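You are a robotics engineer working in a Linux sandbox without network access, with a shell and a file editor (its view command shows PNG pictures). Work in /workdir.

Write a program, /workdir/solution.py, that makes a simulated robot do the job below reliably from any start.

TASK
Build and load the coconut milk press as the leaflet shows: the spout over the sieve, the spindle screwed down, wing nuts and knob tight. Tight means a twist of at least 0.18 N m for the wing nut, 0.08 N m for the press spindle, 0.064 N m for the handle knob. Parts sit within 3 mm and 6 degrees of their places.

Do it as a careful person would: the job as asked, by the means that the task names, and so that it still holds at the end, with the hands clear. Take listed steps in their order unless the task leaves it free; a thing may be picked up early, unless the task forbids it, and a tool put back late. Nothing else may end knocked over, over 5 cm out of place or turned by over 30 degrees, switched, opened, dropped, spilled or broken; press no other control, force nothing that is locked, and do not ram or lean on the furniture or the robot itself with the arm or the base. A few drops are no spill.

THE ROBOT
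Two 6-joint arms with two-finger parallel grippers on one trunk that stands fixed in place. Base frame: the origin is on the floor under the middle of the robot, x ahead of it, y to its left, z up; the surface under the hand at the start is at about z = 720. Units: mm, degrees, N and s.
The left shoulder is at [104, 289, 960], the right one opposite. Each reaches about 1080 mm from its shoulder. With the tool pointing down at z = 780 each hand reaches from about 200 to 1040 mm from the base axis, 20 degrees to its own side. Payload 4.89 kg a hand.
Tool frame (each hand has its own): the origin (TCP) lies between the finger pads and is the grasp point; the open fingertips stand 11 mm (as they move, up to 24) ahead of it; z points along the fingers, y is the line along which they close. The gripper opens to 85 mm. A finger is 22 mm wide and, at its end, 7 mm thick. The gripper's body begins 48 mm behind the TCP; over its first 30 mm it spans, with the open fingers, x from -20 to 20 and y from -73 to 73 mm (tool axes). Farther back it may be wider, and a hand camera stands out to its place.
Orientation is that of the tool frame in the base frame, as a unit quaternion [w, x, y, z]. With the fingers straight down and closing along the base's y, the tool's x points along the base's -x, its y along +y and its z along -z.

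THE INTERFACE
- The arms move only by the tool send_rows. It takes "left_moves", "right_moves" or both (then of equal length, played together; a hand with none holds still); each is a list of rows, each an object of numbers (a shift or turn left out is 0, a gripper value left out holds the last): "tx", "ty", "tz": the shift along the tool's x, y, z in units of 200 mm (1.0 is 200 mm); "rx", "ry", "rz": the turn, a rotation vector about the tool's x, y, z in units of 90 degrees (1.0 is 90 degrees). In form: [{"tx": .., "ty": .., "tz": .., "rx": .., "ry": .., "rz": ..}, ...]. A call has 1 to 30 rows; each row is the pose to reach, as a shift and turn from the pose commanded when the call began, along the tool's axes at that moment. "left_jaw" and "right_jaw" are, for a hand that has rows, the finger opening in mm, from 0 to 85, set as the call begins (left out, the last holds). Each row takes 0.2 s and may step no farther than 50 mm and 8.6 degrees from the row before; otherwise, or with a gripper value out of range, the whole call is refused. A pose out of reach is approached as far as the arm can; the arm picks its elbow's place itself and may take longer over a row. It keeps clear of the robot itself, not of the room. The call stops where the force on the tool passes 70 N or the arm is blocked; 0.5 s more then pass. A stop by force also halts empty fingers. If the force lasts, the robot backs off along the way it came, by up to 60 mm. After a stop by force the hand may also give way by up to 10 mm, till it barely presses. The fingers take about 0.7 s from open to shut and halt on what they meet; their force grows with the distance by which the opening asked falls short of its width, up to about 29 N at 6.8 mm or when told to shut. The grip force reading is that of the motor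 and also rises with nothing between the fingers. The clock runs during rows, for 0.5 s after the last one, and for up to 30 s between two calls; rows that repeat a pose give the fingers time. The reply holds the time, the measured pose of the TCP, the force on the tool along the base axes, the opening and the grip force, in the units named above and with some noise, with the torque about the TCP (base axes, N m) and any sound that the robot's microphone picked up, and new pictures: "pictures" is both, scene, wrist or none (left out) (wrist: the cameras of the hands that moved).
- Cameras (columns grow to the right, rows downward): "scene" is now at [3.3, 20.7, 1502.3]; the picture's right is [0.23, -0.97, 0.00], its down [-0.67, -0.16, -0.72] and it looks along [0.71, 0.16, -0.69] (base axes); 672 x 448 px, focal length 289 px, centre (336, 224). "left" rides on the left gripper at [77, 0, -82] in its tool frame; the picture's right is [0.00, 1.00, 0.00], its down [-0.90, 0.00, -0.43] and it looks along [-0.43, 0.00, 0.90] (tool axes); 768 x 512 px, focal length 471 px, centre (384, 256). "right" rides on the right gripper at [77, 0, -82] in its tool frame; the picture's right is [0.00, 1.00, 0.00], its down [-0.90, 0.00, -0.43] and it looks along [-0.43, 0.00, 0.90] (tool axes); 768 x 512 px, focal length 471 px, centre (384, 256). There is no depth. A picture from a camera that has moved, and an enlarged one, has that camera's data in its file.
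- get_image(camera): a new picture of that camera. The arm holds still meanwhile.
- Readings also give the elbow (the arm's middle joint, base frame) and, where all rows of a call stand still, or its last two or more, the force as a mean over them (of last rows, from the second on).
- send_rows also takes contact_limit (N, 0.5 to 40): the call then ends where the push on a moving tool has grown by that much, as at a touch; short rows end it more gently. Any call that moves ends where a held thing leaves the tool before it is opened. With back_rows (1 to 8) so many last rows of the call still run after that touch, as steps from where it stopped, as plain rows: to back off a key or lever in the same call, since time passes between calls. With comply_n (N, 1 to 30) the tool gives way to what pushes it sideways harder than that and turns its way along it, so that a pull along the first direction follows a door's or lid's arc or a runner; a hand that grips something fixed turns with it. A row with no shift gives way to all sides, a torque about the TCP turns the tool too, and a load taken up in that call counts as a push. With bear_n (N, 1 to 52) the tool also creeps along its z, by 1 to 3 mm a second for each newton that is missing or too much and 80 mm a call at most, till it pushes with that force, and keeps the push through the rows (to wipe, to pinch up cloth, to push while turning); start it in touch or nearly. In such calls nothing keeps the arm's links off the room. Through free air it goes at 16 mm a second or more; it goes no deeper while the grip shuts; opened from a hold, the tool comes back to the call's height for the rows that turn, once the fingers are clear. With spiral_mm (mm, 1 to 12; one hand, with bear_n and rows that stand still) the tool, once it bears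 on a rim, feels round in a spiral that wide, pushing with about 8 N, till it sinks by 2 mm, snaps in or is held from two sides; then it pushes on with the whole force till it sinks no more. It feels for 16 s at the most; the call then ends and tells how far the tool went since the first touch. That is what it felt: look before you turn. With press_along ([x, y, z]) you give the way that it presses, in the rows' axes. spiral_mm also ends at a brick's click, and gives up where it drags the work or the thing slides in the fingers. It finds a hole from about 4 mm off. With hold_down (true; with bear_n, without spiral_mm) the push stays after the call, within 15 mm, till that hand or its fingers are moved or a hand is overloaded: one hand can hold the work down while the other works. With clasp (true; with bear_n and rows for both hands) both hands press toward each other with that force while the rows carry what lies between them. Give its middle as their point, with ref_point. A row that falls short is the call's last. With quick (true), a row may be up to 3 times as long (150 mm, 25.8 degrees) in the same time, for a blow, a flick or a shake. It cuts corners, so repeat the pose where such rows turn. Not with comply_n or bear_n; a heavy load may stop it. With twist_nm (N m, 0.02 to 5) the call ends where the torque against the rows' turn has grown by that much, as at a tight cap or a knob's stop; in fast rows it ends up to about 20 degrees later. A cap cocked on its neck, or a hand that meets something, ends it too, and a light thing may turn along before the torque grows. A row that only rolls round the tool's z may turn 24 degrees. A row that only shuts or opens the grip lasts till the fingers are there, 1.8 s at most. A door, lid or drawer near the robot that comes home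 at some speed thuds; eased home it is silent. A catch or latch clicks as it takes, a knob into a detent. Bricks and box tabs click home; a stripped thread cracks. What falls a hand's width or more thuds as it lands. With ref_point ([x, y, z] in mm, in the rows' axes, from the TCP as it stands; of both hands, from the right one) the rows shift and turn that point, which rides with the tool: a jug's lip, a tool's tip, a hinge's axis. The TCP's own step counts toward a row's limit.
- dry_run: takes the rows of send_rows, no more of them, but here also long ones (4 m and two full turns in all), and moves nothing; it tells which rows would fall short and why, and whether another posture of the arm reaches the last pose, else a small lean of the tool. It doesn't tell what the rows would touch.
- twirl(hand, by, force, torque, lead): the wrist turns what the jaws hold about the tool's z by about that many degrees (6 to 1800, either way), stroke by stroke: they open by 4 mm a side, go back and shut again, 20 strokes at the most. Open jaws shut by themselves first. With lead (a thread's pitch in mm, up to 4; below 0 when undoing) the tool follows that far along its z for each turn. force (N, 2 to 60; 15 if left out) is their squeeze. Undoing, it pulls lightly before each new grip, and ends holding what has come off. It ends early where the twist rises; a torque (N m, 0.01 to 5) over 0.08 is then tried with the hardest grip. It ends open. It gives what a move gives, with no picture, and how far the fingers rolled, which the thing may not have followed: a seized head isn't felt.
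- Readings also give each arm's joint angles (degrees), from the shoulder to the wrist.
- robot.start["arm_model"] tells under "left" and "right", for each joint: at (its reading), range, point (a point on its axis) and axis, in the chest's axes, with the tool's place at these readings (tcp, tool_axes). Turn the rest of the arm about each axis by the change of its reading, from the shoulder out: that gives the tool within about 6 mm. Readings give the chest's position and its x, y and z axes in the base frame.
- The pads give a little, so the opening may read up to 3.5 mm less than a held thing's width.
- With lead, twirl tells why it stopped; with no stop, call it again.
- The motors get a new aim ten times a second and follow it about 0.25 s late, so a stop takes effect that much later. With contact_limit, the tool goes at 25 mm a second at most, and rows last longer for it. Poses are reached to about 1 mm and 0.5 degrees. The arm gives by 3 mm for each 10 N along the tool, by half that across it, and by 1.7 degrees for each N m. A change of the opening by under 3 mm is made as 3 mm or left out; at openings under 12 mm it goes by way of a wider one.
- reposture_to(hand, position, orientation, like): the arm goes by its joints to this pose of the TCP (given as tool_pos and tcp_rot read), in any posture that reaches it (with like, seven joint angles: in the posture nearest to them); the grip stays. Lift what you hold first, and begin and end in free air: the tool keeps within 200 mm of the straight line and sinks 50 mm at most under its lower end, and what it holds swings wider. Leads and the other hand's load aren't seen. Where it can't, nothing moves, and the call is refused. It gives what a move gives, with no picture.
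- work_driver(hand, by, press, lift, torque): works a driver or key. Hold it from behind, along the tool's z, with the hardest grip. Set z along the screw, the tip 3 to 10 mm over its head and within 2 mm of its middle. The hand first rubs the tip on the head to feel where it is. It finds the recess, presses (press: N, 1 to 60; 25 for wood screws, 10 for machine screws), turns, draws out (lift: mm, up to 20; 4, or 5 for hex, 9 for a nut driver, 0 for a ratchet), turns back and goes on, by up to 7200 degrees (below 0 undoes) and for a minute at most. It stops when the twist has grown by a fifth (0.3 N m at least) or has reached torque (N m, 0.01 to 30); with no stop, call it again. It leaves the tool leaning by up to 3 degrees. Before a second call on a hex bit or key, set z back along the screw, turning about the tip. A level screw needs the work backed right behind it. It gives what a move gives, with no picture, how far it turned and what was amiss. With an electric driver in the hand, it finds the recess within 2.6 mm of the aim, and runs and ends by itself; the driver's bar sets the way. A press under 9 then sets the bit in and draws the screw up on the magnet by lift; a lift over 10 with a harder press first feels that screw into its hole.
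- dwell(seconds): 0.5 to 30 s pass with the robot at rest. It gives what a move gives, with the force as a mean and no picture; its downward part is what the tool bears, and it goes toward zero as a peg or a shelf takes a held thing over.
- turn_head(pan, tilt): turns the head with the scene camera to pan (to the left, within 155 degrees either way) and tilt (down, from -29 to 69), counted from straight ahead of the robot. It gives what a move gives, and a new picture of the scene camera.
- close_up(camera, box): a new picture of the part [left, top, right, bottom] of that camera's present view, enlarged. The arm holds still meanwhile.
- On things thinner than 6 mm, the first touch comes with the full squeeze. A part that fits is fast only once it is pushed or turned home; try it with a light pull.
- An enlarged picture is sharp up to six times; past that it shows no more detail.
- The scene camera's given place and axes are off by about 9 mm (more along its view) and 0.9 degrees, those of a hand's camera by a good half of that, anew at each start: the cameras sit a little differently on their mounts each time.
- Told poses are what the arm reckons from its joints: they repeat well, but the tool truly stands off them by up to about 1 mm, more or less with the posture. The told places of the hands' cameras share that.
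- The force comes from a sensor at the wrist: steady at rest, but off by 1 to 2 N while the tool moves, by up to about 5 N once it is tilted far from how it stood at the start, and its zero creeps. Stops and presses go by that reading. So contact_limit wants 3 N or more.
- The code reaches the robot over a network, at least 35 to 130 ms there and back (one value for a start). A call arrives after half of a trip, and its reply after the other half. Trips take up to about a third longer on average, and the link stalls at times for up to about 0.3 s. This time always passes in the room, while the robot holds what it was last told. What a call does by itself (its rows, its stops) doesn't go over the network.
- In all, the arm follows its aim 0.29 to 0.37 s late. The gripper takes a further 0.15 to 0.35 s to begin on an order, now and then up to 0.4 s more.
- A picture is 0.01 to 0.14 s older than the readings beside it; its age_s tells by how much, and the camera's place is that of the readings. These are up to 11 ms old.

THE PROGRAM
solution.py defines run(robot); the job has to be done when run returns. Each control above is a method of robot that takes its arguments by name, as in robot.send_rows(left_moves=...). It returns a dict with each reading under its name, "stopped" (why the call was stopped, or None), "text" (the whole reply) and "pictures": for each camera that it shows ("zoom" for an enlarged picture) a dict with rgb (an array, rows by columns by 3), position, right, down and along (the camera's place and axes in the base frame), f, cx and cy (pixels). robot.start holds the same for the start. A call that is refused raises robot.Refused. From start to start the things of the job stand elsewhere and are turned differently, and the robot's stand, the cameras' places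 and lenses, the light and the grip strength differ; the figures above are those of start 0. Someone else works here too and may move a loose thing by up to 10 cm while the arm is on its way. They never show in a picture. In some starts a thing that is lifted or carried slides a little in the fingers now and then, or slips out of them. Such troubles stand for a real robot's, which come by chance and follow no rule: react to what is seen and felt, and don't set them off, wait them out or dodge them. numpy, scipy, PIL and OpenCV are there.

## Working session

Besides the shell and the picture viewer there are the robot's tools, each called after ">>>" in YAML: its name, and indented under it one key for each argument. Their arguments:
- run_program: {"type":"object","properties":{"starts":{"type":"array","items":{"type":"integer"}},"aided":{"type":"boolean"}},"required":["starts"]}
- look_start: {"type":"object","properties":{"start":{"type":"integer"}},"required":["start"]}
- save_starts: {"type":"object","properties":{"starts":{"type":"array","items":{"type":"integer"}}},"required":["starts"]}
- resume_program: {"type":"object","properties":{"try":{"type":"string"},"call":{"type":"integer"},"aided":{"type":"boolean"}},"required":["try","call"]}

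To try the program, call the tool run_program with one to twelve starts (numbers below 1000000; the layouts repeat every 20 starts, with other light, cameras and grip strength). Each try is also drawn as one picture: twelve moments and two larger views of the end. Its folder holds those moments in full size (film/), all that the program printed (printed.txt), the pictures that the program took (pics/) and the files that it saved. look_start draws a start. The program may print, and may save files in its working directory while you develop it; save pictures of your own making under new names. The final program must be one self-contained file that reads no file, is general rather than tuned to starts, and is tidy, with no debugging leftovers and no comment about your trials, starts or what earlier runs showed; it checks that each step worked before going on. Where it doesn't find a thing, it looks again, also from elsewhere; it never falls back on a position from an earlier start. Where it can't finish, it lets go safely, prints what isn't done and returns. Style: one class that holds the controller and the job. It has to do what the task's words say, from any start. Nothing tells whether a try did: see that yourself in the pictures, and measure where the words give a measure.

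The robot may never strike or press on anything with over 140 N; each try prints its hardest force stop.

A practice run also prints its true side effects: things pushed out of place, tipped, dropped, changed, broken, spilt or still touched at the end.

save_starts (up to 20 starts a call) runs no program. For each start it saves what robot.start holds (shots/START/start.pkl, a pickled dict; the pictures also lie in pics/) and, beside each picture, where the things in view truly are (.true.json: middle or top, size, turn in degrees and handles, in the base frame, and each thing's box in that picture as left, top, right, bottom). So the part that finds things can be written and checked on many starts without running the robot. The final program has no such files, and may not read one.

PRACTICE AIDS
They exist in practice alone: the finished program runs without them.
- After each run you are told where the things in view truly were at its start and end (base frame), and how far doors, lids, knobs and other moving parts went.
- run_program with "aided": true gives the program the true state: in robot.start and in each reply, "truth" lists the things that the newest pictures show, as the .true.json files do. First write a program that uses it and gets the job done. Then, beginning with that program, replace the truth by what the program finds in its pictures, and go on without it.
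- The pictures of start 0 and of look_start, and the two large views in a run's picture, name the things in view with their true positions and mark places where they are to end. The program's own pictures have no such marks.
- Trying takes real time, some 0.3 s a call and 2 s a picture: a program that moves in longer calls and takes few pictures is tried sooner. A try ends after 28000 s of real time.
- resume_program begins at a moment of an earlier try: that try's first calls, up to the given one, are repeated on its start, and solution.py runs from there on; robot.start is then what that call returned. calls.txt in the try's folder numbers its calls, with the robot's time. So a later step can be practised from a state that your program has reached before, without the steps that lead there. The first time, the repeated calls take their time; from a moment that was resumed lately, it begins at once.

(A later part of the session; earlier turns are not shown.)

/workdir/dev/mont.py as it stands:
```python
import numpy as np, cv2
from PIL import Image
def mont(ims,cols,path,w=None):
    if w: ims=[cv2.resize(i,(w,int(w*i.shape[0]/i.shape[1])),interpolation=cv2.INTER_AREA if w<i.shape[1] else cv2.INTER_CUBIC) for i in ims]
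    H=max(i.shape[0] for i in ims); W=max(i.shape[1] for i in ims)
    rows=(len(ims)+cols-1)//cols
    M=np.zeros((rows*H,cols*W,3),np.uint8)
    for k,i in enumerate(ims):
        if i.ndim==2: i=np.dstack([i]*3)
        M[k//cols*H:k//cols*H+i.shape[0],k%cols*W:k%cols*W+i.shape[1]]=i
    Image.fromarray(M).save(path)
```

```bash
cd /workdir/dev; sed -n 1,370p src/e.py
```

```text
# ------------------------------------------------------------------------------------------- the robot

class PressBuilder:
    """Drives the arms and cameras, keeps track of the things on the table, and does the job.
    A setback that calls for a new attempt is raised as a RuntimeError."""

    def __init__(self, robot):
        self.robot, self.readings = robot, robot.start
        self.arms = {name: describe_arm(name, robot.start) for name in SIDES}
        for arm in self.arms.values():
            arm.aim = self.tool(arm)
            arm.eye = inv(arm.aim) @ arm.camera.told
        self.stand = None
        self.holder = None
        self.glances = itertools.cycle(((0, 45), (15, 38), (-15, 52)))
        self.false_trays = []
        self.trays = {}
        self.loose = []     # things that lie about, with poses in the base frame
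        self.built = {}     # things on the stand by their step's name, with poses in the stand's frame
        self.refuted = []   # things that seemed to lie somewhere, but did not at a closer look
        self.astray = None  # a loose thing that has missed its seat on the stand

    # ---- readings and moves

    def reading(self, arm, name):
        return np.array(self.readings[f'{arm.name}_{name}'])

    def tool(self, arm):
        turn = Rotation.from_quat(np.roll(self.reading(arm, 'tcp_rot'), -1)).as_rotvec(degrees=True)
        return frame(self.reading(arm, 'tool_pos'), turn)

    def send(self, arm, poses, jaw=None, **options):
        """Takes the tool through the poses, one a row, and tells whether it got to the last."""
        arm.parked = False
        for first in range(0, len(poses), 30):
            some, rows, before = poses[first:first + 30], [], np.zeros(3)
            for pose in some:
                change = inv(arm.aim) @ pose
                turn = turn_of(change)
                before = turn - 360 * unit(turn) if norm(turn - before) > 180 else turn
                values = np.r_[change[:3, 3] / 200, before / 90].round(7).tolist()
                rows.append(dict(zip(('tx', 'ty', 'tz', 'rx', 'ry', 'rz'), values)))
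            jaws = {f'{arm.name}_jaw': float(jaw)} if jaw is not None and first == 0 else {}
            self.readings = self.robot.send_rows(**{f'{arm.name}_moves': rows}, **jaws, **options)
            stopped = self.readings['stopped']
            arm.aim = self.tool(arm) if stopped else some[-1]
            if arm.held:
                self.watch_grip(arm)
            if stopped:
                return False
        return True

    def watch_grip(self, arm):
        before, arm.held.width = arm.held.width, self.reading(arm, 'gripper_width')
        if arm.held.width < arm.held.way.squeeze + 1.2:
            arm.held = None
            raise RuntimeError('it slipped out of the fingers')
        if abs(arm.held.width - before) > 3:
            raise RuntimeError('it has shifted in the fingers')

    def move(self, arm, *goals, step=45, jaw=None):
        """Goes through free air from goal to goal in straight lines."""
        poses = [self.tool(arm)]
        for goal in goals:
            poses += path(arm, poses[-1], goal, step) + [goal]
        arm.aim = poses[0]
        if not self.send(arm, poses[1:], jaw):
            raise RuntimeError(f'the {arm.name} arm was stopped: {self.readings["stopped"]}')

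    def travel(self, arm, goal, jaw=None):
        """Goes to the goal, no higher than it takes to pass over everything."""
        if not self.other(arm).parked and goal is not arm.home:
            self.park(self.other(arm))
        start, solids, body = self.tool(arm), self.obstacles(), self.body(arm, jaw)
        rises = [(pose[2, 3], needed_rise(carry(pose, body), solids, 12, 12))
                 for pose in [start] + path(arm, start, goal, 15)]
        height = max((z + rise for z, rise in rises if rise), default=0.0)
        corners = [raised(end, height - end[2, 3]) for end in (start, goal) if end[2, 3] < height]
        self.move(arm, *corners, goal, jaw=jaw)

    def other(self, arm):
        return next(one for one in self.arms.values() if one is not arm)

    def park(self, arm):
        self.travel(arm, arm.home, 85)
        arm.parked = True

    def view(self, arm, target, distance, roll, aside=0.0, jaw=None):
        """Brings the hand's camera to look at the target, from no lower than the hand has room."""
        goal = viewpoint(arm, target, distance, roll, aside)
        self.travel(arm, raised(goal, needed_rise(carry(goal, self.body(arm, jaw)), self.obstacles(), 12, 12)), jaw)

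    def body(self, arm, jaw):
        """Points all over the hand and what it holds, in the tool's frame."""
        points = hand_points(max(self.reading(arm, 'gripper_width'), jaw or 0))
        return np.vstack([points, carry(arm.held.pose, arm.held.part.hull)]) if arm.held else points

    def lower(self, arm, goal, gently):
        """Goes down to the goal, slowly over the last stretch, and takes up the play of the joints there.
        Stops at a touch."""
        for _ in range(3):
            arm.aim = self.tool(arm)
            slow = min(gently, arm.aim[2, 3] - goal[2, 3])
            poses = path(arm, arm.aim, goal, 5)
            if slow > 1.5:
                poses = path(arm, arm.aim, raised(goal, slow), 5) + path(arm, raised(goal, slow), goal, 1.2)
            if not self.send(arm, poses + [goal], contact_limit=4) or apart(self.tool(arm), goal) < 0.6:
                return

    def ease_down(self, arm, goal, depth):
        """Lowers the tool slowly to the goal and up to depth beyond. After a touch it goes on from where
        it has given way to, as long as that gains ground. Gives the height that is left."""
        before = self.tool(arm)[2, 3] - goal[2, 3]
        self.lower(arm, raised(goal, -depth), np.inf)
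        left = self.tool(arm)[2, 3] - goal[2, 3]
        while 1.5 < left < before - 0.5:
            self.lower(arm, raised(self.tool(arm), -left - depth), np.inf)
            left, before = self.tool(arm)[2, 3] - goal[2, 3], left
        return left

    def lift(self, arm, height):
        """Goes straight up; where something is caught, the hand stops and opens."""
        arm.aim = self.tool(arm)
        if not self.send(arm, path(arm, arm.aim, raised(arm.aim, height), 5), contact_limit=9):
            if arm.held:
                self.let_go(arm)
            raise RuntimeError('the hand caught on something')

    def set_jaws(self, arm, opening):
        self.send(arm, [arm.aim], opening)
        return float(self.reading(arm, 'gripper_width'))

    def let_go(self, arm):
        held, arm.held = arm.held, None
        self.set_jaws(arm, held.way.open)

    # ---- what stands where

    def press_solids(self, without=None):
        return np.vstack([STAND.solids] + [solids_at(thing.part.solids, thing.pose)
                                           for thing in self.built.values() if thing is not without])

    def work_area(self):
        """The least and the greatest x and y of the stand and the trays. The leaflet leans behind them."""
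        outlines = [carry(self.stand, lattice((-115, 115), (-140, 60), [0]))]
        outlines += [carry(tray, TRAY.edges[:, :3]) for tray in self.trays.values()]
        return np.vstack(outlines)[:, :2].min(0), np.vstack(outlines)[:, :2].max(0)

    def obstacles(self, without=None):
        solids = [solids_at(solid(0, 0, 2000, 2000), level(z=TABLE - 1))]
        solids += [solids_at(TRAY.solids, tray) for tray in self.trays.values()]
        solids += [solids_at(thing.part.solids, thing.pose) for thing in self.loose if thing is not without]
        if self.holder is not None:
            solids.append(solids_at(HOLDER, self.holder))
        if self.stand is not None:
            solids.append(solids_at(self.press_solids(without), self.stand))
            solids.append(solids_at(LEAFLET, level(self.work_area()[1][0], self.stand[1, 3], TABLE)))
        return np.vstack(solids)

    def floor_at(self, pose):
        """The height of the surface under a pose."""
        heights = [TABLE]
        heights += [TABLE + TRAY_FLOOR for tray in self.trays.values()
                    if outside(pose[:3, 3], solids_at(TRAY.solids[:1], tray)) < 0]
        if self.stand is not None:
            boards = solids_at(STAND.solids[:2], self.stand)
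            heights += list(boards[outside(pose[:3, 3], boards) < 0, 8])
        return max(heights)

    def seat_of(self, step):
        """Where a step's part has to be let go: in the part that takes it, as near its place as that
        allows, or at the start of its thread."""
        place, screw = step.place.copy(), step.part.thread
        if step.base:
            base = self.built[step.base].pose
            off = apart(base, place)
            place[:2, 3] += (base - place)[:2, 3] * max(1 - step.part.play / (off + 1e-9), 0.5 if step.part.play else 1)
            if step.part is HANDLE:
                place = place @ level(yaw=wrap(yaw_of(base), SPINDLE.period))
        return raised(self.stand @ place, screw.turns * screw.pitch if screw else 0.0)

    # ---- looking

    def look(self, arm, part=None, pose=None):
        """A picture of the hand's camera; enlarged to a part at its pose, if one is given. The camera's
        place is taken from the tool's reading, so that what is seen and what is reached agree."""
        if part is None:
            shot = self.robot.get_image(camera=arm.name)['pictures'][arm.name]
        else:
            pixels = project(arm.camera, carry(pose, part.hull), self.tool(arm) @ arm.eye @ arm.mount)
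            rows, columns = arm.camera.free.shape
            half = np.clip(max(np.ptp(pixels.real) * rows / columns, np.ptp(pixels.imag)) / 2 + 35, rows / 9, rows / 2)
            half = np.array([half * columns / rows, half])
            middle = [(axis.min() + axis.max()) / 2 for axis in (pixels.real, pixels.imag)]
            middle = np.clip(middle, half, (columns, rows) - half)
            box = np.r_[middle - half, middle + half].round(1).clip(0).tolist()
            shot = self.robot.close_up(camera=arm.name, box=box)['pictures']['zoom']
        tool = camera_of(shot).told @ inv(arm.eye)
        tool[:3, 3] = self.reading(arm, 'tool_pos')
        picture = develop({**shot, 'position': carry(tool, arm.eye[:3, 3])}, arm.mount)
        picture.tool = tool
        for side in BOTH:
            finger = finger_points(float(self.reading(arm, 'gripper_width')), side)
            blank_out(picture, carry(picture.tool, finger[finger[:, 2] > -15]))
            blank_out(picture, carry(picture.tool, finger[abs(finger[:, 2] + 30) < 20]))
        if arm.held and part is None:
            blank_out(picture, carry(picture.tool @ arm.held.pose, arm.held.part.hull * 1.1))
        return picture

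    def find_trays(self):
        """Finds the trays roughly with the scene camera: two teal patches with room for the stand between."""
        pan, tilt = next(self.glances)
        self.readings = self.robot.turn_head(pan=pan, tilt=tilt)
        picture = develop(self.readings['pictures']['scene'])
        xs, ys = np.arange(350, 1150, 10), np.arange(-750, 750, 10)
        spots = lattice(xs, ys, [TABLE])
        colours, inside = sample(picture.rgb, project(picture, spots))
        teal = (has_tint(colours, TEAL) & inside).reshape(len(xs), len(ys)).astype(np.float32)
        patch = cv2.blur(teal, (29, 29)) - cv2.blur(teal, (41, 41))
        peaks = (patch == cv2.dilate(patch, np.ones((25, 25)))) & (patch > 0.05)
        patches = [Record(score=score, spot=spot) for score, spot in zip(patch[peaks], spots[peaks.ravel()])
                   if abs(spot[1]) < 650 and all(norm(spot - wrong[:3, 3]) > 60 for wrong in self.false_trays)]
        pairs = [(left, right) for left, right in itertools.permutations(patches, 2)
                 if (abs(left.spot - right.spot - (0, 620, 0)) < 200).all()]
        if not pairs:
            self.false_trays = []
            raise RuntimeError('the trays are not to be seen')
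        pair = max(pairs, key=lambda pair: pair[0].score + pair[1].score)
        self.trays = {name: level(*one.spot) for name, one in zip(SIDES, pair)}

    def find_stand(self, arm):
        """Looks for the stand between the trays, with whatever is built on it."""
        middle = level(*np.mean([tray[:3, 3] for tray in self.trays.values()], axis=0))
        for shift, roll in ((30, 0), (30, 120), (130, -60), (-70, 60)):
            self.view(arm, middle @ level(shift, 0, 60), 420, roll)
            picture = self.look(arm)
            for thing in detect(picture, STAND, middle, 220, lambda pose: TABLE, arm.doubt):
                self.stand = on_table(thing.pose)
                if self.follow_stand(picture, (12, 12, arm.doubt)) is not None:
                    return
        raise RuntimeError('the stand is not to be seen')

    def follow_stand(self, picture, shift=(6, 6, 0), without=None):
        """Renews the stand's place on the table from a picture. Gives its pose as seen, or None."""
        edges = np.vstack([STAND.edges] + [edges_at(thing.part.edges, thing.pose)
                                           for thing in self.built.values() if thing is not without])
        edges = in_sight(edges, self.press_solids(), (inv(self.stand) @ picture.pose)[:3, 3])
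        edges = edges[trace(picture, edges_at(edges, self.stand))[2]]
        if len(edges) < 40:
            return None
        rough = home_in(picture, edges, self.stand, shift, (0, 0, 2))
        fits = [fit(picture, edges, guess, (1, 1, 0.3, 0, 0, 0.2)) for guess in (self.stand, rough)]
        pose, support = fits[int(fits[1][1] > fits[0][1] + 0.08)]
        if support < 0.35:
            return None
        self.stand = on_table(pose)
        return pose

    def calibrate_camera(self, arm):
        """Finds how the hand's camera sits on its mount, from pictures of the empty stand."""
        for rolls in ((-100, -100, -10, 80, 80), (120, 120, 30, -60, -60)):
            pictures, poses = [], []
            for roll, distance, aside in zip(rolls, (380, 380, 290, 380, 380), (-0.38, 0.38, 0, 0.38, -0.38)):
                self.view(arm, self.stand @ level(0, -20, 90), distance, roll, aside)
                pictures.append(self.look(arm))
                rough = home_in(pictures[-1], STAND.edges, self.stand, (24, 24, 21), (0, 0, 3))
                poses.append(fit(pictures[-1], STAND.edges, rough, (5, 5, 5, 1, 1, 2))[0])
            pose, mount, support = calibrate(pictures, STAND.edges, poses)
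            if support > 0.55:
                self.stand, arm.mount, arm.doubt = pose, mount, 0.0
                return
            self.find_stand(arm)
        raise RuntimeError(f'the {arm.name} camera does not agree with the arm')

    def survey(self, arm, middle, roll):
        """Looks at the table round a spot and renews the places of the tray and of this hand's parts. Of two
        things that seem to be in one place, the surer one counts. Gives the picture and the parts that show."""
        self.view(arm, middle, 410, roll, jaw=85)
        picture, tray = self.look(arm), self.trays[arm.name]
        if apart(middle, tray) < 50:
            self.trays[arm.name] = self.measure_tray(picture, tray)
        wanted = [step.part for step in STEPS if step.part.hand == arm.name and step.name not in self.built]
        found = []
        for thing in self.candidates(picture, {id(part): part for part in wanted}.values(), middle, 290):
            missing = len(kind(found, thing.part)) < sum(part is thing.part for part in wanted)
            taken = any(apart(thing.pose, other.pose) < thing.part.core + other.part.core - 4 for other in found)
            if missing and not taken:
                found.append(thing)
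        self.loose = found + [thing for thing in self.loose if not kind(found, thing.part)]
        if self.holder is None and kind(found, SPINDLE):
            self.holder = kind(found, SPINDLE)[0].pose
        return picture, found

    def candidates(self, picture, parts, middle, radius, doubt=0.0):
        """What seems to be one of the parts within radius of middle, the likeliest first."""
        low, high = self.work_area()
        seen = [thing for part in parts
                for thing in detect(picture, part, level(*middle[:3, 3] + 2 * UP), radius, self.floor_at, doubt)
                if (low - (100, 170) < thing.pose[:2, 3]).all() and (thing.pose[:2, 3] < high + (55, 170)).all()
                and all(apart(thing.pose, other.pose) > 15 for other in kind(self.refuted, part))]
        return sorted(seen, key=lambda thing: 0.2 * (self.floor_at(thing.pose) > TABLE + TRAY_FLOOR) - thing.margin)

    @staticmethod
    def measure_tray(picture, tray):
        fits = [fit(picture, TRAY.edges, guess, (3, 3, 0, 0, 0, 1))
                for guess in (tray, home_in(picture, TRAY.edges, tray, (80, 80, 0), (0, 0, 90)))]
        pose, support = best_of(fits)
        return pose if support > 0.4 else tray

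    def find(self, part):
        """A loose part of this kind, on its tray or else anywhere on the table. What doesn't show clearly,
        or seems to have fallen, gets a closer look."""
        arm, visited, seen = self.arms[part.hand], [], []
        tray, side = self.trays[arm.name], SIDES[arm.name]
        shapes = [part] + [one for one in FALLEN if one.upright is part]
        for middle, roll in ((tray, 0), (tray, 140), (self.stand, -60 * side), (level(-160, 140 * side) @ tray, 0),
                             (self.stand, 120 * side), (level(-200) @ self.stand, 0),
                             (level(-160, -120 * side) @ tray, 0), (level(40, 200 * side) @ tray, 0),
                             (self.trays[self.other(arm).name], 0), (tray, -100)):
            picture, found = self.survey(arm, middle, roll)
            for thing in kind(found, part):
                if thing.margin > 0.1:
                    return thing
            self.loose = [thing for thing in self.loose if thing.part is not part]
            suspects = (thing for thing in self.candidates(picture, shapes, middle, 290)
                        if all(apart(thing.pose, other.pose) > 25 for other in visited))
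            for suspect in itertools.islice(suspects, 2):
                visited.append(suspect)
                seen += self.look_closer(arm, shapes, suspect)
                if any(score > 0.2 for _, score in seen):
                    return best_of(seen)[0]
        if not seen:
            self.refuted = []
            raise RuntimeError('it is not to be seen')
        return best_of(seen)[0]

    def look_closer(self, arm, shapes, suspect):
        """The things of these shapes that show from close above a suspect, each with a score. A thing that is
        upright, or right on the surface, is likelier; none is inside another, except in the pan."""
        middle = level(*carry(suspect.pose, suspect.part.hull).mean(0)[:2], self.floor_at(suspect.pose))
        self.view(arm, middle, 250, 0, jaw=85)
        picture = self.look(arm)
        return [(thing, thing.margin - doubt / 200 - (0.1 if thing.part.upright else 0))
                for doubt in (0, 20) for thing in self.candidates(picture, shapes, middle, 50, doubt)
                if all(apart(thing.pose, other.pose) > other.part.core or thing.part.core > other.part.core + 5
                       for other in self.loose if other.part is not PAN)]

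    def inspect(self, arm, thing):
        """The pose of a part on the stand, as seen from where the hand is; None if it doesn't show."""
        part = thing.part
        stand = self.follow_stand(self.look(arm), without=thing)
        if stand is None:
            self.find_stand(arm)
            return None
        expected = stand @ thing.pose
        picture = self.look(arm, part, expected)
        edges = in_sight(part.edges, solids_at(self.press_solids(thing), inv(thing.pose)),
                         (inv(expected) @ picture.pose)[:3, 3])
        turn = part.period / 2 if part.thread else min(part.period, 8)
        pose, support = measure(picture, altered(part, edges=edges), expected, (8, 8, 8), (0, 0, turn))
        if support > 0.3 and shows_tint(picture, carry(pose, part.probe), part.tint[:2]):
            return self.stand @ inv(stand) @ pose
        return None

    def measure_held(self, arm):
        """Renews the pose of the held part in the fingers, where it may have slid."""
        held = arm.held
        picture = self.look(arm, held.part, self.tool(arm) @ held.pose)
        pose, support = measure(picture, held.model, picture.tool @ held.pose, (12, 0, 12), (0, 16, 0), picture.tool)
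        if support > 0.3:
```

```bash
cd /workdir/dev; sed -n 370,740p src/e.py; cat wrap.py; cat exp_small.py
```

```text
        if support > 0.3:
            held.pose = inv(picture.tool) @ pose

    # ---- handling

    def approach(self, thing, way, places):
        """Brings a hand over a loose thing, ready to take it to one of the places, and measures the thing
        from there. Gives the arm, the tool's pose in the thing's frame and the index of the place, or None
        where no grip is free."""
        part = thing.part
        own, places = self.arms[part.hand], [place @ inv(part.rest) for place in places]
        for _ in range(3):
            for arm in (own, self.other(own)):
                plan = plan_carry(arm, part, way, thing.pose, places, self.obstacles(thing))
                if plan:
                    break
            else:
                return None
            hold, index = plan
            self.travel(arm, raised(thing.pose @ hold, part.height - way.tips + 35), way.open)
            picture = self.look(arm, part, thing.pose)
            seen, support = measure(picture, part, thing.pose, (8, 8, 4), part.sway)
            if support < part.support:
                self.forget(thing)
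                self.refuted.append(thing)
                raise RuntimeError('it is not where it was seen')
            change, thing.pose = inv(thing.pose) @ seen, seen
            if norm(change[:3, 3]) < 4 and norm(turn_of(change)) < 6:
                break
        return arm, hold, index

    def pick_up(self, thing, way, places):
        """Takes a loose thing so that it can go to one of the places. Gives the arm and the index of
        that place, or None where no grip is free."""
        ready = self.approach(thing, way, places)
        if not ready:
            return None
        arm, hold, index = ready
        part, goal = thing.part, thing.pose @ hold
        self.move(arm, raised(goal, part.height - way.tips + 6))
        self.lower(arm, goal, 3)
        self.forget(thing)
        tool = self.tool(arm)
        if tool[2, 3] > goal[2, 3] + 2.5:
            raise RuntimeError('the fingers met something on the way down')
        width = self.set_jaws(arm, way.squeeze)
        if abs(width - way.width) > 2.5:
            self.set_jaws(arm, way.open)
            raise RuntimeError('the fingers did not close on it')
        source = thing.pose @ part.rest
        arm.held = Record(part=part.upright or part, model=part.in_hand if part.upright else part, way=way,
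                          width=width, pose=inv(tool) @ source, source=source)
        self.lift(arm, 28)
        return arm, index

    def forget(self, thing):
        self.loose = [other for other in self.loose if other is not thing]

    def free_spots(self, part, near, without=None):
        """Poses on the part's tray where it and the hand have room, the nearest first."""
        if part is SPINDLE:
            return [self.holder]
        tray, solids = self.trays[part.hand], self.obstacles(without)
        spots = carry(tray, lattice(ticks(110, 10), ticks(120, 10), [TRAY_FLOOR]))
        poses = [level(*spot, yaw_of(near)) for spot in sorted(spots, key=lambda spot: norm(spot - near[:3, 3]))]
        hand = carry(level(yaw=180) @ holding(part.grip, 36 if part.upright else 0), part.grip.points)
        room = np.vstack([part.hull[::2], [(0, 0, 0)], hand])
        free = (pose @ part.rest for pose in poses if not needed_rise(carry(pose, room), solids, 8, 0))
        return list(itertools.islice(free, 8))

    def set_down(self, arm, spot):
        """Puts the held part down at a free spot."""
        held = arm.held
        self.travel(arm, raised(spot @ inv(held.pose), 30))
        self.measure_held(arm)
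        self.move(arm, raised(spot @ inv(held.pose), 28))
        self.lower(arm, raised(spot @ inv(held.pose), -2), 8)
        self.let_go(arm)
        self.loose.append(Record(part=held.part, pose=spot))
        self.lift(arm, min(held.part.height, 45) + 10)

    def drag(self, arm, thing, start, goal):
        """Presses lightly on a thing that the fingers can't get round, and drags it from start to goal."""
        part = thing.part
        plan = plan_carry(arm, part, part.push, start, [goal], self.obstacles(thing))
        if plan is None:
            raise RuntimeError('no hand can get at it')
        self.travel(arm, raised(start @ plan[0], part.entry + 15), 0)
        self.lower(arm, raised(start @ plan[0], -3), 18)
        arm.aim, way = self.tool(arm), (goal - start)[:3, 3]
        way += 0.7 * way / max(norm(way), 0.7)
        self.send(arm, [level(*(share * way - UP)) @ arm.aim for share in (0, 0, 0.25, 0.5, 0.75, 1, 1)])
        self.lift(arm, part.entry + 15)

    def drag_clear(self, thing):
        """Drags a thing away from what is close to it, and tells whether a hand could get at it."""
        ready = thing.part.push and self.approach(thing, thing.part.push, [thing.pose])
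        if ready:
            solids = self.obstacles(thing)
            solids = solids[solids[:, 8] > thing.pose[2, 3] + 4]
            goals = [level(*shift) @ thing.pose for shift in ring(25, 0)[:, :2]]
            goal = max(goals, key=lambda goal: clearance(carry(goal, thing.part.hull), solids).min())
            self.drag(ready[0], thing, thing.pose, goal)
            thing.pose = goal
        return bool(ready)

    def shift(self, thing):
        """Takes a thing to a free spot, and tells whether a hand could get at it. One that has fallen over
        is stood up, or else laid with its top toward the robot."""
        part, choices = thing.part.upright or thing.part, []
        if part is not SPINDLE:
            yaws = range(0, 360, 30) if thing.part.upright and (part is NUT or not part.period) else [0]
            choices.append([spot @ level(yaw=yaw) @ thing.part.slant
                            for spot in self.free_spots(part, thing.pose, thing) for yaw in yaws])
        if thing.part.upright:
            choices.append([spot for yaw in (180, 155, 205)
                            for spot in self.free_spots(thing.part, level(*thing.pose[:3, 3], yaw), thing)])
        for spots, way in itertools.product(choices, thing.part.spare):
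            taken = self.pick_up(thing, way, spots)
            if taken:
                self.set_down(taken[0], spots[taken[1]])
                return True
        return False

    def fetch(self, step):
        """Takes a step's part, after shifting it where it has fallen over or lies too close to something.
        Gives the arm and the turn of the part on its seat."""
        part = step.part
        spacing = SPINDLE.period if part is HANDLE else 15 if part.thread else part.period or 15
        turns = [level(yaw=yaw) for yaw in range(0, 360, spacing)]
        places = [self.seat_of(step) @ turn for turn in turns]
        for _ in range(3):
            thing, self.astray = self.astray or self.find(part), None
            taken = (thing.part is part or part is SPINDLE) and self.pick_up(thing, thing.part.grip, places)
            if taken:
                return taken[0], turns[taken[1]]
            if not self.shift(thing) and not self.drag_clear(thing):
                break
        self.refuted.append(thing)
        raise RuntimeError('no hand can get at it')

    def hover(self, arm, step, turn):
        self.travel(arm, raised(self.seat_of(step) @ turn @ inv(arm.held.pose), step.part.entry + 25))
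        self.measure_held(arm)

    def put_in(self, arm, step, turn):
        """Brings the held part onto its seat and lets go. Where it meets a rim, it tries again all round."""
        held, part = arm.held, step.part
        for spread in (0.9, 1.6):
            self.hover(arm, step, turn)
            if self.follow_stand(self.look(arm)) is None:
                self.find_stand(arm)
                self.hover(arm, step, turn)
            goal = self.seat_of(step) @ turn @ inv(held.pose)
            fall = needed_rise(carry(goal, held.way.points), self.obstacles(), 2.5, 1.5)
            if fall > part.fall + 2 or posture(arm, goal)[1] < 2 or abs(posture(arm, goal)[0]) > ROLL_LIMIT + 6:
                raise RuntimeError('it lies badly in the fingers')
            goal, left = raised(goal, fall), max(part.entry - fall, 0)
            self.move(arm, raised(goal, left + 7))
            for shift in [(0, 0)] + [(spread * sine(90 - angle), spread * sine(angle)) for angle in range(0, 360, 60)]:
                self.lower(arm, level(*shift, left + 2.5) @ goal, 0)
                left = self.ease_down(arm, level(*shift) @ goal, 0 if fall else 2)
                if left < 2 or part is BEAM and left < part.entry - 8:
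                    self.let_go(arm)
                    self.lift(arm, max(part.height - held.way.tips, 10) + 35)
                    return
            self.lift(arm, part.entry + 5)
        raise RuntimeError('it does not go into its place')

    def twist(self, plan, heading):
        """Takes the tool to a heading and gives the torque about the thread's axis that acts on it there."""
        arm = plan.arm
        self.send(arm, [stance(plan, heading, 0)] * 2)
        lever = (self.tool(arm)[:3, 3] - plan.axis[:3, 3]) / 1000
        return (self.reading(arm, 'wrist_torque') + np.cross(lever, self.reading(arm, 'contact_force')))[2]

    def plan_screwing(self, step, arms):
        thing = self.built[step.name]
        place = self.stand @ level(*thing.pose[:2, 3], step.place[2, 3])
        plan = plan_turning(arms, step.part, place, self.obstacles(thing))
        if plan is None:
            raise RuntimeError('no hand can turn it')
        return plan

    def swing(self, plan, start, end, feed, rate, **options):
        """Turns the tool about a thread's axis from heading to heading while it sinks by feed, and tells
        whether it got there."""
        count = int(abs(end - start) / (rate if plan.upright else min(rate, 8))) + 1
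        shares = np.linspace(0, 1, count + 1)[1:]
        heights = (1 - shares) * feed if feed > 0 else -shares * feed
        poses = [stance(plan, start + share * (end - start), height) for share, height in zip(shares, heights)]
        return self.send(plan.arm, poses, **options)

    def grasp(self, plan, way, heading, height):
        """Shuts the fingers on a threaded part, and moves the axis of the turn to where it pulls them."""
        idle = self.reading(plan.arm, 'contact_force')
        if abs(self.set_jaws(plan.arm, way.squeeze) - way.width) > 3:
            raise RuntimeError('the fingers did not close on it')
        pull = (self.reading(plan.arm, 'contact_force') - idle)[:2]
        if norm(pull) > 1.5:
            plan.axis = level(*(GIVE * pull).clip(-1.5, 1.5)) @ plan.axis
            self.send(plan.arm, [stance(plan, heading, height)])

    def run_down(self, plan, part, start, feed, slowly):
        """One stroke down the thread. Gives the heading reached and whether the twist has risen. The
        sensor's offset changes along the stroke of a leaning tool, which calls for a wider limit."""
        limit = part.thread.snug if slowly or plan.upright else 0.25
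        self.grasp(plan, part.grip, start, feed)
        if self.swing(plan, start, plan.last, feed, 6 if slowly else 23.5, twist_nm=limit):
            return plan.last, False
        return start - (start + 10 - yaw_of(self.tool(plan.arm))) % 360 + 10, True

    def tighten(self, plan, part, heading, start):
        """Goes back from heading to start, noting what the sensor shows with open fingers, and turns the
        part on in small steps. Gives the heading reached and whether it is tight: the twist was felt, or
        most of it before the pads slipped, and it goes when the fingers open."""
        screw, ends, idle, felt = part.thread, (max(plan.last, start - 45), start), [], []
        self.send(plan.arm, [stance(plan, heading, 0)])
        for one, other in zip((heading, *ends), ends):
            self.swing(plan, one, other, 0.0, 23.5)
            idle.append(self.twist(plan, other))
        self.grasp(plan, part.grip, start, 0)
        for heading in np.arange(start - screw.step, ends[0] - 1, -screw.step):
            felt.append(self.twist(plan, heading) - np.interp(heading, ends, idle))
            if felt[-1] > screw.twist:
                break
        peak = felt[-1] if felt[-1] > screw.twist else np.mean(sorted(felt)[-3:])
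        self.set_jaws(plan.arm, screw.open)
        left = self.twist(plan, heading) - np.interp(heading, ends, idle)
        return heading, peak - max(left, 0) > 0.75 * screw.twist

    def screw_down(self, arm, step):
        """Runs a part down its thread, stroke by stroke, and tightens it by the twist that is felt."""
        thing, part, screw = self.built[step.name], step.part, step.part.thread
        plan, heading, snug, tight = self.plan_screwing(step, [arm]), None, False, False
        most = max(thing.turned, 360 * screw.turns) + 720
        while not tight:
            if thing.turned > most:
                raise RuntimeError('it does not get tight')
            start = plan.first - (plan.first - yaw_of(self.stand @ thing.pose)) % 180 if part is NUT else plan.first
            feed = screw.pitch * (start - plan.last) / 360 + 0.3
            if heading is None:
                self.travel(arm, stance(plan, start, feed + 42), screw.open)
                self.lower(arm, stance(plan, start, feed), 3)
                if self.tool(arm)[2, 3] > stance(plan, start, feed)[2, 3] + 2:
                    raise RuntimeError('the fingers met something on the way down')
                self.send(arm, [stance(plan, start, feed)])
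            elif not snug:
                self.swing(plan, heading, start, -feed, 23.5)
            try:
                if snug:
                    (heading, tight), snug = self.tighten(plan, part, heading, start), False
                else:
                    near_end = thing.turned + start - plan.last > 360 * screw.turns - 90
                    heading, snug = self.run_down(plan, part, start, feed, near_end)
            finally:
                self.set_jaws(arm, screw.open)
            thing.turned += start - heading
            thing.pose = thing.pose @ level(yaw=heading - start)
            thing.pose[2, 3] = step.place[2, 3] + screw.pitch * max(screw.turns - thing.turned / 360, 0)
        self.lift(arm, 42)
        if thing.turned < 360 * (screw.turns - 0.5):
            raise RuntimeError(f'it binds after {thing.turned / 360:.1f} turns')

    # ---- the job

    def check(self, arm, step, slack, rolls):
        """Makes sure that a part sits on its seat, from where the hand is (None) or with these rolls of
        the hand. Otherwise the part is dragged there, or counts as loose again."""
        thing, part, seen = self.built[step.name], step.part, None
        for roll in rolls:
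            if roll is not None:
                self.view(arm, raised(self.stand @ thing.pose, part.height), 180, roll, jaw=85)
            pose = self.inspect(arm, thing)
            if pose is None:
                continue
            seen, seat = pose, self.seat_of(step)
            off = max(apart(seen, seat) * 2.8 / (slack if part.play else 2.8), abs(seen[2, 3] - (self.stand @ thing.pose)[2, 3]))
            askew = max(tilt_of(seen), abs(wrap(yaw_of(seen) - yaw_of(seat))) if part is PAN else 0)
            if off < 2.8 and askew < 4.5:
                seen = inv(self.stand) @ seen
                thing.pose = level(*seen[:2, 3], thing.pose[2, 3], yaw_of(seen))
                return
        if part.thread and 1 < thing.turned / 360 < part.thread.turns + 2:
            return
        if seen is not None and part.fall and apart(seen, seat) < 8:
            self.drag(arm, thing, level(*seen[:2, 3], seat[2, 3]), level(*seat[:3, 3]))
        else:
            del self.built[step.name]
            if seen is not None:
                self.astray = Record(part=part, pose=seen)
                self.loose.append(self.astray)
        raise RuntimeError('it does not sit right')

    def do(self, step, slack):
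        """One attempt at a step, from the state that it is in. A part that has left the fingers over its
        seat, let go or not, counts as built until the check shows otherwise."""
        arm, rolls = self.arms[step.part.hand], (0, -70, 70)
        if step.name not in self.built:
            arm, turn = self.fetch(step)
            held, rolls = arm.held, (None, -70, 70)
            try:
                self.put_in(arm, step, turn)
            finally:
                seat = self.seat_of(step) @ turn
                if not arm.held and apart(self.tool(arm) @ held.pose, seat) < 20:
                    self.built[step.name] = Record(part=step.part, pose=inv(self.stand) @ seat, turned=0.0)
        self.check(arm, step, slack, rolls)
        if step.part.thread:
            turner = self.plan_screwing(step, [arm, self.other(arm)]).arm
            if turner is not arm:
                self.check(turner, step, slack, (0, -70, 70))
            self.screw_down(turner, step)
            self.check(turner, step, slack, (None,))

    def clear_hands(self):
        """Puts down what the hands hold and takes them up from the work."""
        for arm in self.arms.values():
            if arm.held:
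                spots = [arm.held.source]
                if self.floor_at(arm.held.source) > TABLE + TRAY_FLOOR:
                    spots = self.free_spots(arm.held.part, arm.held.source) + spots
                self.set_down(arm, spots[0])
            if not arm.parked and self.tool(arm)[2, 3] < TABLE + 260:
                self.lift(arm, 40)

    def park_both(self):
        for arm in self.arms.values():
            self.park(arm)

    def prepare(self):
        self.park_both()
        self.find_trays()
        self.find_stand(self.arms['right'])
        for name in ('right', 'left'):
            self.calibrate_camera(self.arms[name])
            rough = self.trays[name]
            for roll in (0, 140, -100):
                self.survey(self.arms[name], rough, roll)
                if self.trays[name] is not rough:
                    break
            else:
                self.false_trays.append(rough)
                raise RuntimeError(f'the {name} tray is not where it seemed to be')

    def persist(self, name, attempt):
        """Repeats an attempt, which is given the slack that it may leave (mm), and tells whether it worked."""
        for count, slack in enumerate([1.8, 2.3] + [2.8] * 6):
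            try:
                if count:
                    self.clear_hands()
                attempt(slack)
                return True
            except (RuntimeError, self.robot.Refused) as setback:
                print(f'{name}: {setback}')
        return False

    def run(self):
        to_do = list(STEPS)
        if self.persist('first look', lambda _: self.prepare()):
            while to_do and self.persist(to_do[0].name, lambda slack: self.do(to_do[0], slack)):
                to_do.pop(0)
        if to_do:
            self.persist('letting go', lambda _: self.clear_hands())
        self.persist('hands clear', lambda _: self.park_both())
        print('Not done: ' + ', '.join(step.name for step in to_do) if to_do else 'The press is built and loaded.')


def run(robot):
    PressBuilder(robot).run()


# ======== development logging ========
import time as _time, os as _os, traceback as _tb, pickle as _pk
_LOG = open('log.txt', 'w')
_S = Record(n=0, t=0.0, truth={}, depth=0, B=None)
_NM = {'catch beaker': BEAKER, 'milk sieve': SIEVE, 'drip pan': PAN, 'strainer dish': DISH, 'press cylinder': CYLINDER, 'coconut bundle': BUNDLE, 'wooden plunger': PLUNGER, 'cross beam': BEAM, 'turning handle': HANDLE, 'wing nut': NUT, 'press spindle': SPINDLE, 'handle knob': KNOB, 'press stand': STAND}
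def _name(part):
    return next((n for n, p in _NM.items() if p.rings is (part.upright or part).rings), '?')
def _log(*a):
    _LOG.write('%4d %6.1f ' % (_S.n, _S.t) + ' ' * _S.depth + ' '.join(str(x) for x in a) + '\n'); _LOG.flush()
def _p(P):
    return 'None' if P is None else '(%.1f %.1f %.1f y%.1f t%.1f)' % (*P[:3, 3], yaw_of(P), tilt_of(P))
def _v(v, n=1):
    return '[' + ' '.join('%.*f' % (n, x) for x in v) + ']'
class _Spy:
    def __init__(self, robot):
        self.r, self.start = robot, robot.start
    def __getattr__(self, name):
        def call(**k):
            try:
                r = getattr(self.r, name)(**k)
            except self.r.Refused as e:
                _log('REFUSED', name, e); raise
            _S.n += 1; _S.t = r.get('t', _S.t)
            if r.get('truth'):
                _S.truth = r['truth']
            if name == 'send_rows':
                h = 'left' if 'left_moves' in k else 'right'
                o = {a: b for a, b in k.items() if 'moves' not in a}
                snd = [l for l in r['text'].split('\n') if 'sound' in l.lower() or 'hear' in l.lower()]
                _log('>', h[0], len(k[h + '_moves']), o or '', _v(r[h + '_tool_pos']), 'j7=%.0f' % r[h + '_joint angles'][-1], 'w=%.1f' % r[h + '_gripper_width'], 'F' + _v(r[h + '_contact_force']), 'T' + _v(r[h + '_wrist_torque'], 2), ('STOP ' + str(r['stopped'])[11:75]) if r['stopped'] else '', *snd)
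            else:
                _log('>', name, k.get('camera', ''))
            return r
        return call if name != 'Refused' else self.r.Refused
def _overlay(picture, edges, pose, tag):
    im = np.ascontiguousarray(picture.rgb[..., ::-1].astype(np.uint8))
    px, _, sh, _ = trace(picture, outline(edges_at(edges, pose), picture.pose[:3, 3]))
    for q in px[sh]:
        cv2.circle(im, (int((q.real - .5) * 16), int((q.imag - .5) * 16)), 20, (0, 255, 0), -1, cv2.LINE_AA, 4)
    _os.makedirs('ov', exist_ok=True)
    cv2.imwrite('ov/%04d_%s.jpg' % (_S.n, tag), im, [cv2.IMWRITE_JPEG_QUALITY, 80])
def _true(part, pose):
    c = [t for t in _S.truth if t['name'] == _name(part)]
    if not c or pose is None:
        return ''
    t = min(c, key=lambda t: norm(np.array(t['centre'][:2]) - pose[:2, 3]))
    P = level(*t['centre'][:2], t['foot_top_z'][0], t['yaw']) @ level(0, {'drip pan': 17, 'press stand': 40}.get(t['name'], 0))
    return 'TRUE ' + _p(P) + ' tilt %s' % t.get('tilt')
_fit0, _measure0 = fit, measure
def fit(*a):
    r = _fit0(*a); _S.last = r; _S.edges = a[1]
    return r
def measure(picture, part, expected, *a, **k):
    r = _measure0(picture, part, expected, *a, **k)
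    _log('measure', _name(part), 'FALLEN%.0f' % tilt_of(part.rest) if part.upright else '', 'exp', _p(expected), 'got', _p(r[0]), 'sup %.2f' % r[1], _true(part, expected))
    _overlay(picture, part.edges, r[0], _name(part).split()[-1])
    with open('measures.pkl', 'ab') as f:
        _pk.dump(dict(n=_S.n, mount=inv(picture.told) @ picture.pose, told=picture.told, free=cv2.imencode('.png', picture.free)[1], name=_name(part), edges=part.edges, expected=expected, a=a, k=k, got=r, truth=[t for t in _S.truth if t['name'] == _name(part)], tool=picture.tool), f)
    return r
_detect0 = detect
def detect(picture, part, middle, radius, floor_at, doubt=0.0):
    r = _detect0(picture, part, middle, radius, floor_at, doubt)
    with open('detects.pkl' if not part.upright else 'detects_fallen.pkl', 'ab') as f:
        _pk.dump(dict(n=_S.n, mount=inv(picture.told) @ picture.pose, told=picture.told, free=cv2.imencode('.png', picture.free)[1], name=_name(part), middle=middle, radius=radius, got=[t.pose for t in r], margins=[t.margin for t in r], truth=[t for t in _S.truth if t['name'] == _name(part)], tool=picture.tool, trays=dict(_S.B.trays), stand=_S.B.stand), f)
    return r
def _wrap(name):
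    f0 = getattr(PressBuilder, name)
    def f(self, *a, **k):
        _S.B = self
        c0 = _time.process_time()
        _log(name.upper(), *[x.name for x in a if hasattr(x, 'name')], *[_name(x.part) for x in a if hasattr(x, 'part') and not hasattr(x, 'name')])
        _S.depth += 1
        try:
            r = f0(self, *a, **k)
        except RuntimeError as e:
            _log('!!', name, e); raise
        finally:
            _S.depth -= 1
        if name in ('follow_stand', 'calibrate_camera'):
            _log('stand', r is not None, _p(self.stand), 'sup %.2f' % _S.last[1], _true(STAND, self.stand))
        if name == 'follow_stand':
            _overlay(a[0], _S.edges, self.stand, 'stand')
        if name == 'calibrate_camera':
            _log('mount', _v(a[0].mount[:3, 3], 2), _v(turn_of(a[0].mount), 2))
        if name == 'tighten':
            _log('tight', r, 'felt', _v(_S.tw[:2], 2), _v(_S.tw[2:][-7:], 2)); _S.tw = []
        if name == 'find':
            _log('found', _name(r.part), 'rest %.0f' % tilt_of(r.part.rest), _p(r.pose), 'margin %.2f' % r.margin, _true(r.part, r.pose))
        if name == 'look_closer':
            _log('closer at', _p(a[2].pose), _name(a[2].part), 'rest %.0f' % tilt_of(a[2].part.rest), 'margin %.2f' % a[2].margin, _true(a[2].part, a[2].pose))
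            for t, sc in sorted(r, key=lambda o: -o[1])[:4]:
                _log('   seen rest %.0f' % tilt_of(t.part.rest), _p(t.pose), 'margin %.2f score %.2f' % (t.margin, sc))
        if name == 'survey':
            _log('loose', *['%s %s' % (_name(t.part).split()[-1], _p(t.pose)) for t in self.loose if t.part.hand == a[0].name], 'tray', _p(self.trays[a[0].name]))
        if name == 'measure_held' and a[0].held:
            _log('held', _v(a[0].held.pose[:3, 3]), _v(turn_of(a[0].held.pose)))
        return r
    setattr(PressBuilder, name, f)
for _n in _WRAPPED if '_WRAPPED' in globals() else ('find look_closer shift find_trays find_stand follow_stand calibrate_camera survey inspect measure_held pick_up set_down fetch put_in tighten screw_down check do clear_hands park set_upright drag drag_clear approach take_off reseat drag_stand').split():
    if hasattr(PressBuilder, _n):
        _wrap(_n)
_S.tw = []
_twist0 = PressBuilder.twist
def _twist(self, *a):
    r = _twist0(self, *a); _S.tw.append(r); return r
PressBuilder.twist = _twist
_run0 = run
def run(robot):
    try:
        _run0(_Spy(robot))
    except Exception:
        _log(_tb.format_exc()); raise
    finally:
        _log('END cpu %.0f' % _time.process_time())


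_S.rng = None
_hover0 = PressBuilder.hover
_S.dropped = set()
def _hover(self, arm, step, turn):
    if _S.rng is None:
        _S.rng = np.random.default_rng(int(abs(self.stand[0, 3]) * 100))
    if step.name not in _S.dropped:
        _S.dropped.add(step.name)
        if any(step.part is p for p in (NUT, SPINDLE)):
            send0 = self.send
            def send(arm, poses, jaw=None, **o):
                if arm.held and len(poses) > 4:
                    k = int(_S.rng.integers(2, min(8, len(poses) - 2)))
                    del self.send
                    send0(arm, poses[:k])
                    held, arm.held = arm.held, None
                    send0(arm, poses[k:k + 4], min(held.way.open + 3, 85))
                    print('DROP', step.name, 'row', k, 'of', len(poses), 'at', self.tool(arm)[:3, 3].round(), 'call', _S.n)
                    raise RuntimeError('it slipped out of the fingers')
                return send0(arm, poses, jaw, **o)
            self.send = send
    _hover0(self, arm, step, turn)
PressBuilder.hover = _hover
def _screw(self, arm, step):
    self.built[step.name].turned = 400
_screw0 = PressBuilder.screw_down
PressBuilder.screw_down = _screw
def _exp_run(self):
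    self.prepare()
    self.built['plunger'] = Record(part=PLUNGER, pose=STEPS[6].place)
    del self.built['plunger']
    for step in STEPS[7:11]:
        ok = self.persist(step.name, lambda slack: self.do(step, slack))
        if not ok:
            print('FAILED', step.name, [(t['centre'], t['tilt']) for t in _S.truth if t['name'] == _name(step.part)])
            self.built.pop(step.name, None)
            self.persist('clear', lambda _: self.clear_hands())
    self.park_both()
PressBuilder.run = _exp_run
```

```bash
cd /workdir/dev; cat t_margin.py; cat off.py; cat t_close.py; cat ed.py; ls ../runs | tail -30
```

```text
import re,glob,collections,numpy as np
D=collections.defaultdict(list)
for f in glob.glob('/workdir/runs/04[1-6]_*/log.txt'):
    for l in open(f):
        m=re.search(r'found (.*) rest (\d+) \((\S+) (\S+) (\S+) .*margin (\S+) ?(TRUE \((\S+) (\S+) (\S+) .*tilt (\S+))?',l)
        if m:
            ok=m[7] and np.hypot(float(m[3])-float(m[8]),float(m[4])-float(m[9]))<12
            D[m[1],int(m[2])>0,bool(ok)].append(float(m[6]))
for k in sorted(D):
    v=np.sort(D[k]); print(k,len(v),v[:8], 'max',v[-1])
import time,pickle,sys,glob,json
exec(''.join(open(f'/workdir/dev/src/{k}.py').read() for k in 'abcde'))
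from mont import mont
NM={'catch beaker':BEAKER,'milk sieve':SIEVE,'drip pan':PAN,'strainer dish':DISH,'press cylinder':CYLINDER,'coconut bundle':BUNDLE,'wooden plunger':PLUNGER,'cross beam':BEAM,'turning handle':HANDLE,'wing nut':NUT,'press spindle':SPINDLE,'handle knob':KNOB,'press stand':STAND}
def loadpic(f):
    j=dict(json.load(open(f[:-4]+'.json'))); j['rgb']=cv2.imread(f)[...,::-1].copy(); return j
def records(pat):
    for run in sorted(glob.glob(f'/workdir/runs/{pat}*')):
        try: f=open(run+'/measures.pkl','rb')
        except OSError: continue
        while True:
            try: m=pickle.load(f)
            except EOFError: break
            m['run']=run; m['id']=run.split('/')[-1].replace('_start','/')+':%d'%m['n']
            if m['edges'].shape[1]==9: m['edges']=np.c_[m['edges'],np.zeros(len(m['edges']))]
            m['true']=None
            if m['truth']:
                t=min(m['truth'],key=lambda t:norm(np.array(t['centre'][:2])-m['expected'][:2,3]))
                m['true']=level(*t['centre'][:2],t['foot_top_z'][0],t['yaw'])@level(0,17 if t['name']=='drip pan' else 0); m['tilt']=t.get('tilt',0)
            m.setdefault('kind','held' if len(m['a'])>2 else 'stand' if m['a'][0][2]==8 else 'hover')
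            yield m
_IDX={}
def picfile(run,n):
    if run not in _IDX:
        ns=[int(l.split()[0]) for l in open(run+'/log.txt') if any('> '+k in l for k in ('get_image','close_up','turn_head'))]
        fs=sorted((f for f in glob.glob(run+'/pics/*.png') if '/000_' not in f),key=lambda f:int(f.split('/')[-1].split('_')[0]))
        _IDX[run]=dict(zip(ns,fs))
        if len(ns)!=len(fs): print('count',run,len(ns),len(fs))
    return _IDX[run][n]
def shot_of(m): return loadpic(picfile(m['run'],m['n']))
def picture_of(m):
    sh=shot_of(m); sh['position']=m['told'][:3,3] if 'told' in m else sh['position']; p=develop(sh,m['mount']); p.free=cv2.imdecode(m['free'],0); p.tool=m['tool']; return p
def over(m,p,edges,pose,txt='',gamma=1):
    im=(255*(shot_of(m)['rgb']/255.)**gamma).astype(np.uint8)
    px,_,sh,_=trace(p,outline(edges_at(edges,pose),p.pose[:3,3]))
    for q in px[sh]: cv2.circle(im,(int((q.real-.5)*16),int((q.imag-.5)*16)),20,(0,255,0),-1,cv2.LINE_AA,4)
    im=im[::-1,::-1].copy(); cv2.putText(im,m['id']+' '+txt,(5,28),0,1,(255,255,0),2); return im
def detects(pat):
    for run in sorted(glob.glob(f'/workdir/runs/{pat}*')):
        try: f=open(run+'/detects.pkl','rb')
        except OSError: continue
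        while True:
            try: m=pickle.load(f)
            except EOFError: break
            m['run']=run; m['id']=run.split('/')[-1].replace('_start','/')+':%d'%m['n']
            m['trues']=[level(*t['centre'][:2],t['foot_top_z'][0],t['yaw'])@level(0,{'drip pan':17,'press stand':40}.get(t['name'],0)) for t in m['truth']]
            yield m
def fallen_pics(pat='03[5-9]'):
    for run in sorted(glob.glob(f'/workdir/runs/{pat}*')):
        try: f=open(run+'/fallen.pkl','rb')
        except OSError: continue
        while True:
            try: m=pickle.load(f)
            except EOFError: break
            m['run']=run; m['id']=run.split('/')[-1].replace('_start','/')+':%d'%m['n']
            yield m
from off import *
import sys
CASES=[('047_start152',135,(823,-252,724)),('047_start147',110,(850,-207,724)),('047_start153',88,(729,-171,720)),('047_start152',139,(823,-252,724))]
ims=[]
def pic(run,n):
    m=next(m for m in detects(run) if m['n']==n); return m,picture_of(m)
for run,n,pos in CASES:
    m,p=pic(run,n)
    r=sorted((t for sh in FALLEN if sh.upright is NUT for t in detect(p,altered(sh,support=0.3),level(*pos),25,lambda q:pos[2])),key=lambda t:-t.margin)
    print(run,n,[(round(tilt_of(t.part.rest)),round(t.margin+.3,2),t.pose[:3,3].round(1).tolist(),round(yaw_of(t.pose)),round(tilt_of(t.pose))) for t in r[:2]])
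    raw=(255*(shot_of(m)['rgb']/255.)**.7).astype(np.uint8); c=project(p,np.array([pos],float)+UP*8)[0]; k=5; x0,y0=int(c.real)-45,int(c.imag)-45
    im=cv2.resize(raw[y0:y0+90,x0:x0+90],None,fx=k,fy=k,interpolation=cv2.INTER_CUBIC); ims.append(im.copy())
    t=r[0]; e=outline(edges_at(t.part.edges,t.pose),p.pose[:3,3]); px,_,sh,_=trace(p,e)
    for q in px[sh]: cv2.circle(im,(int((q.real-x0)*k),int((q.imag-y0)*k)),2,(0,255,0),-1)
    for q in p.spots[(abs(p.spots-c)<60)&(p.weights>.5)]: cv2.circle(im,(int((q.real-x0)*k),int((q.imag-y0)*k)),1,(255,0,0),-1)
    ims.append(im)
mont(ims,4,'/workdir/v/a.png')
def sub(f,a,b):
    f='/workdir/dev/'+(f if '.' in f else f'src/{f}.py')
    s=open(f).read(); assert s.count(a)==1,(f,s.count(a),a); open(f,'w').write(s.replace(a,b))
043_start145
043_start147
043_start151
043_start157
044_start145
044_start148
044_start149
044_start152
044_start153
044_start154
046_start160
046_start161
046_start162
046_start163
046_start164
046_start165
046_start166
046_start167
046_start168
046_start169
046_start170
046_start171
047_start142
047_start144
047_start145
047_start147
047_start148
047_start149
047_start152
047_start153
```

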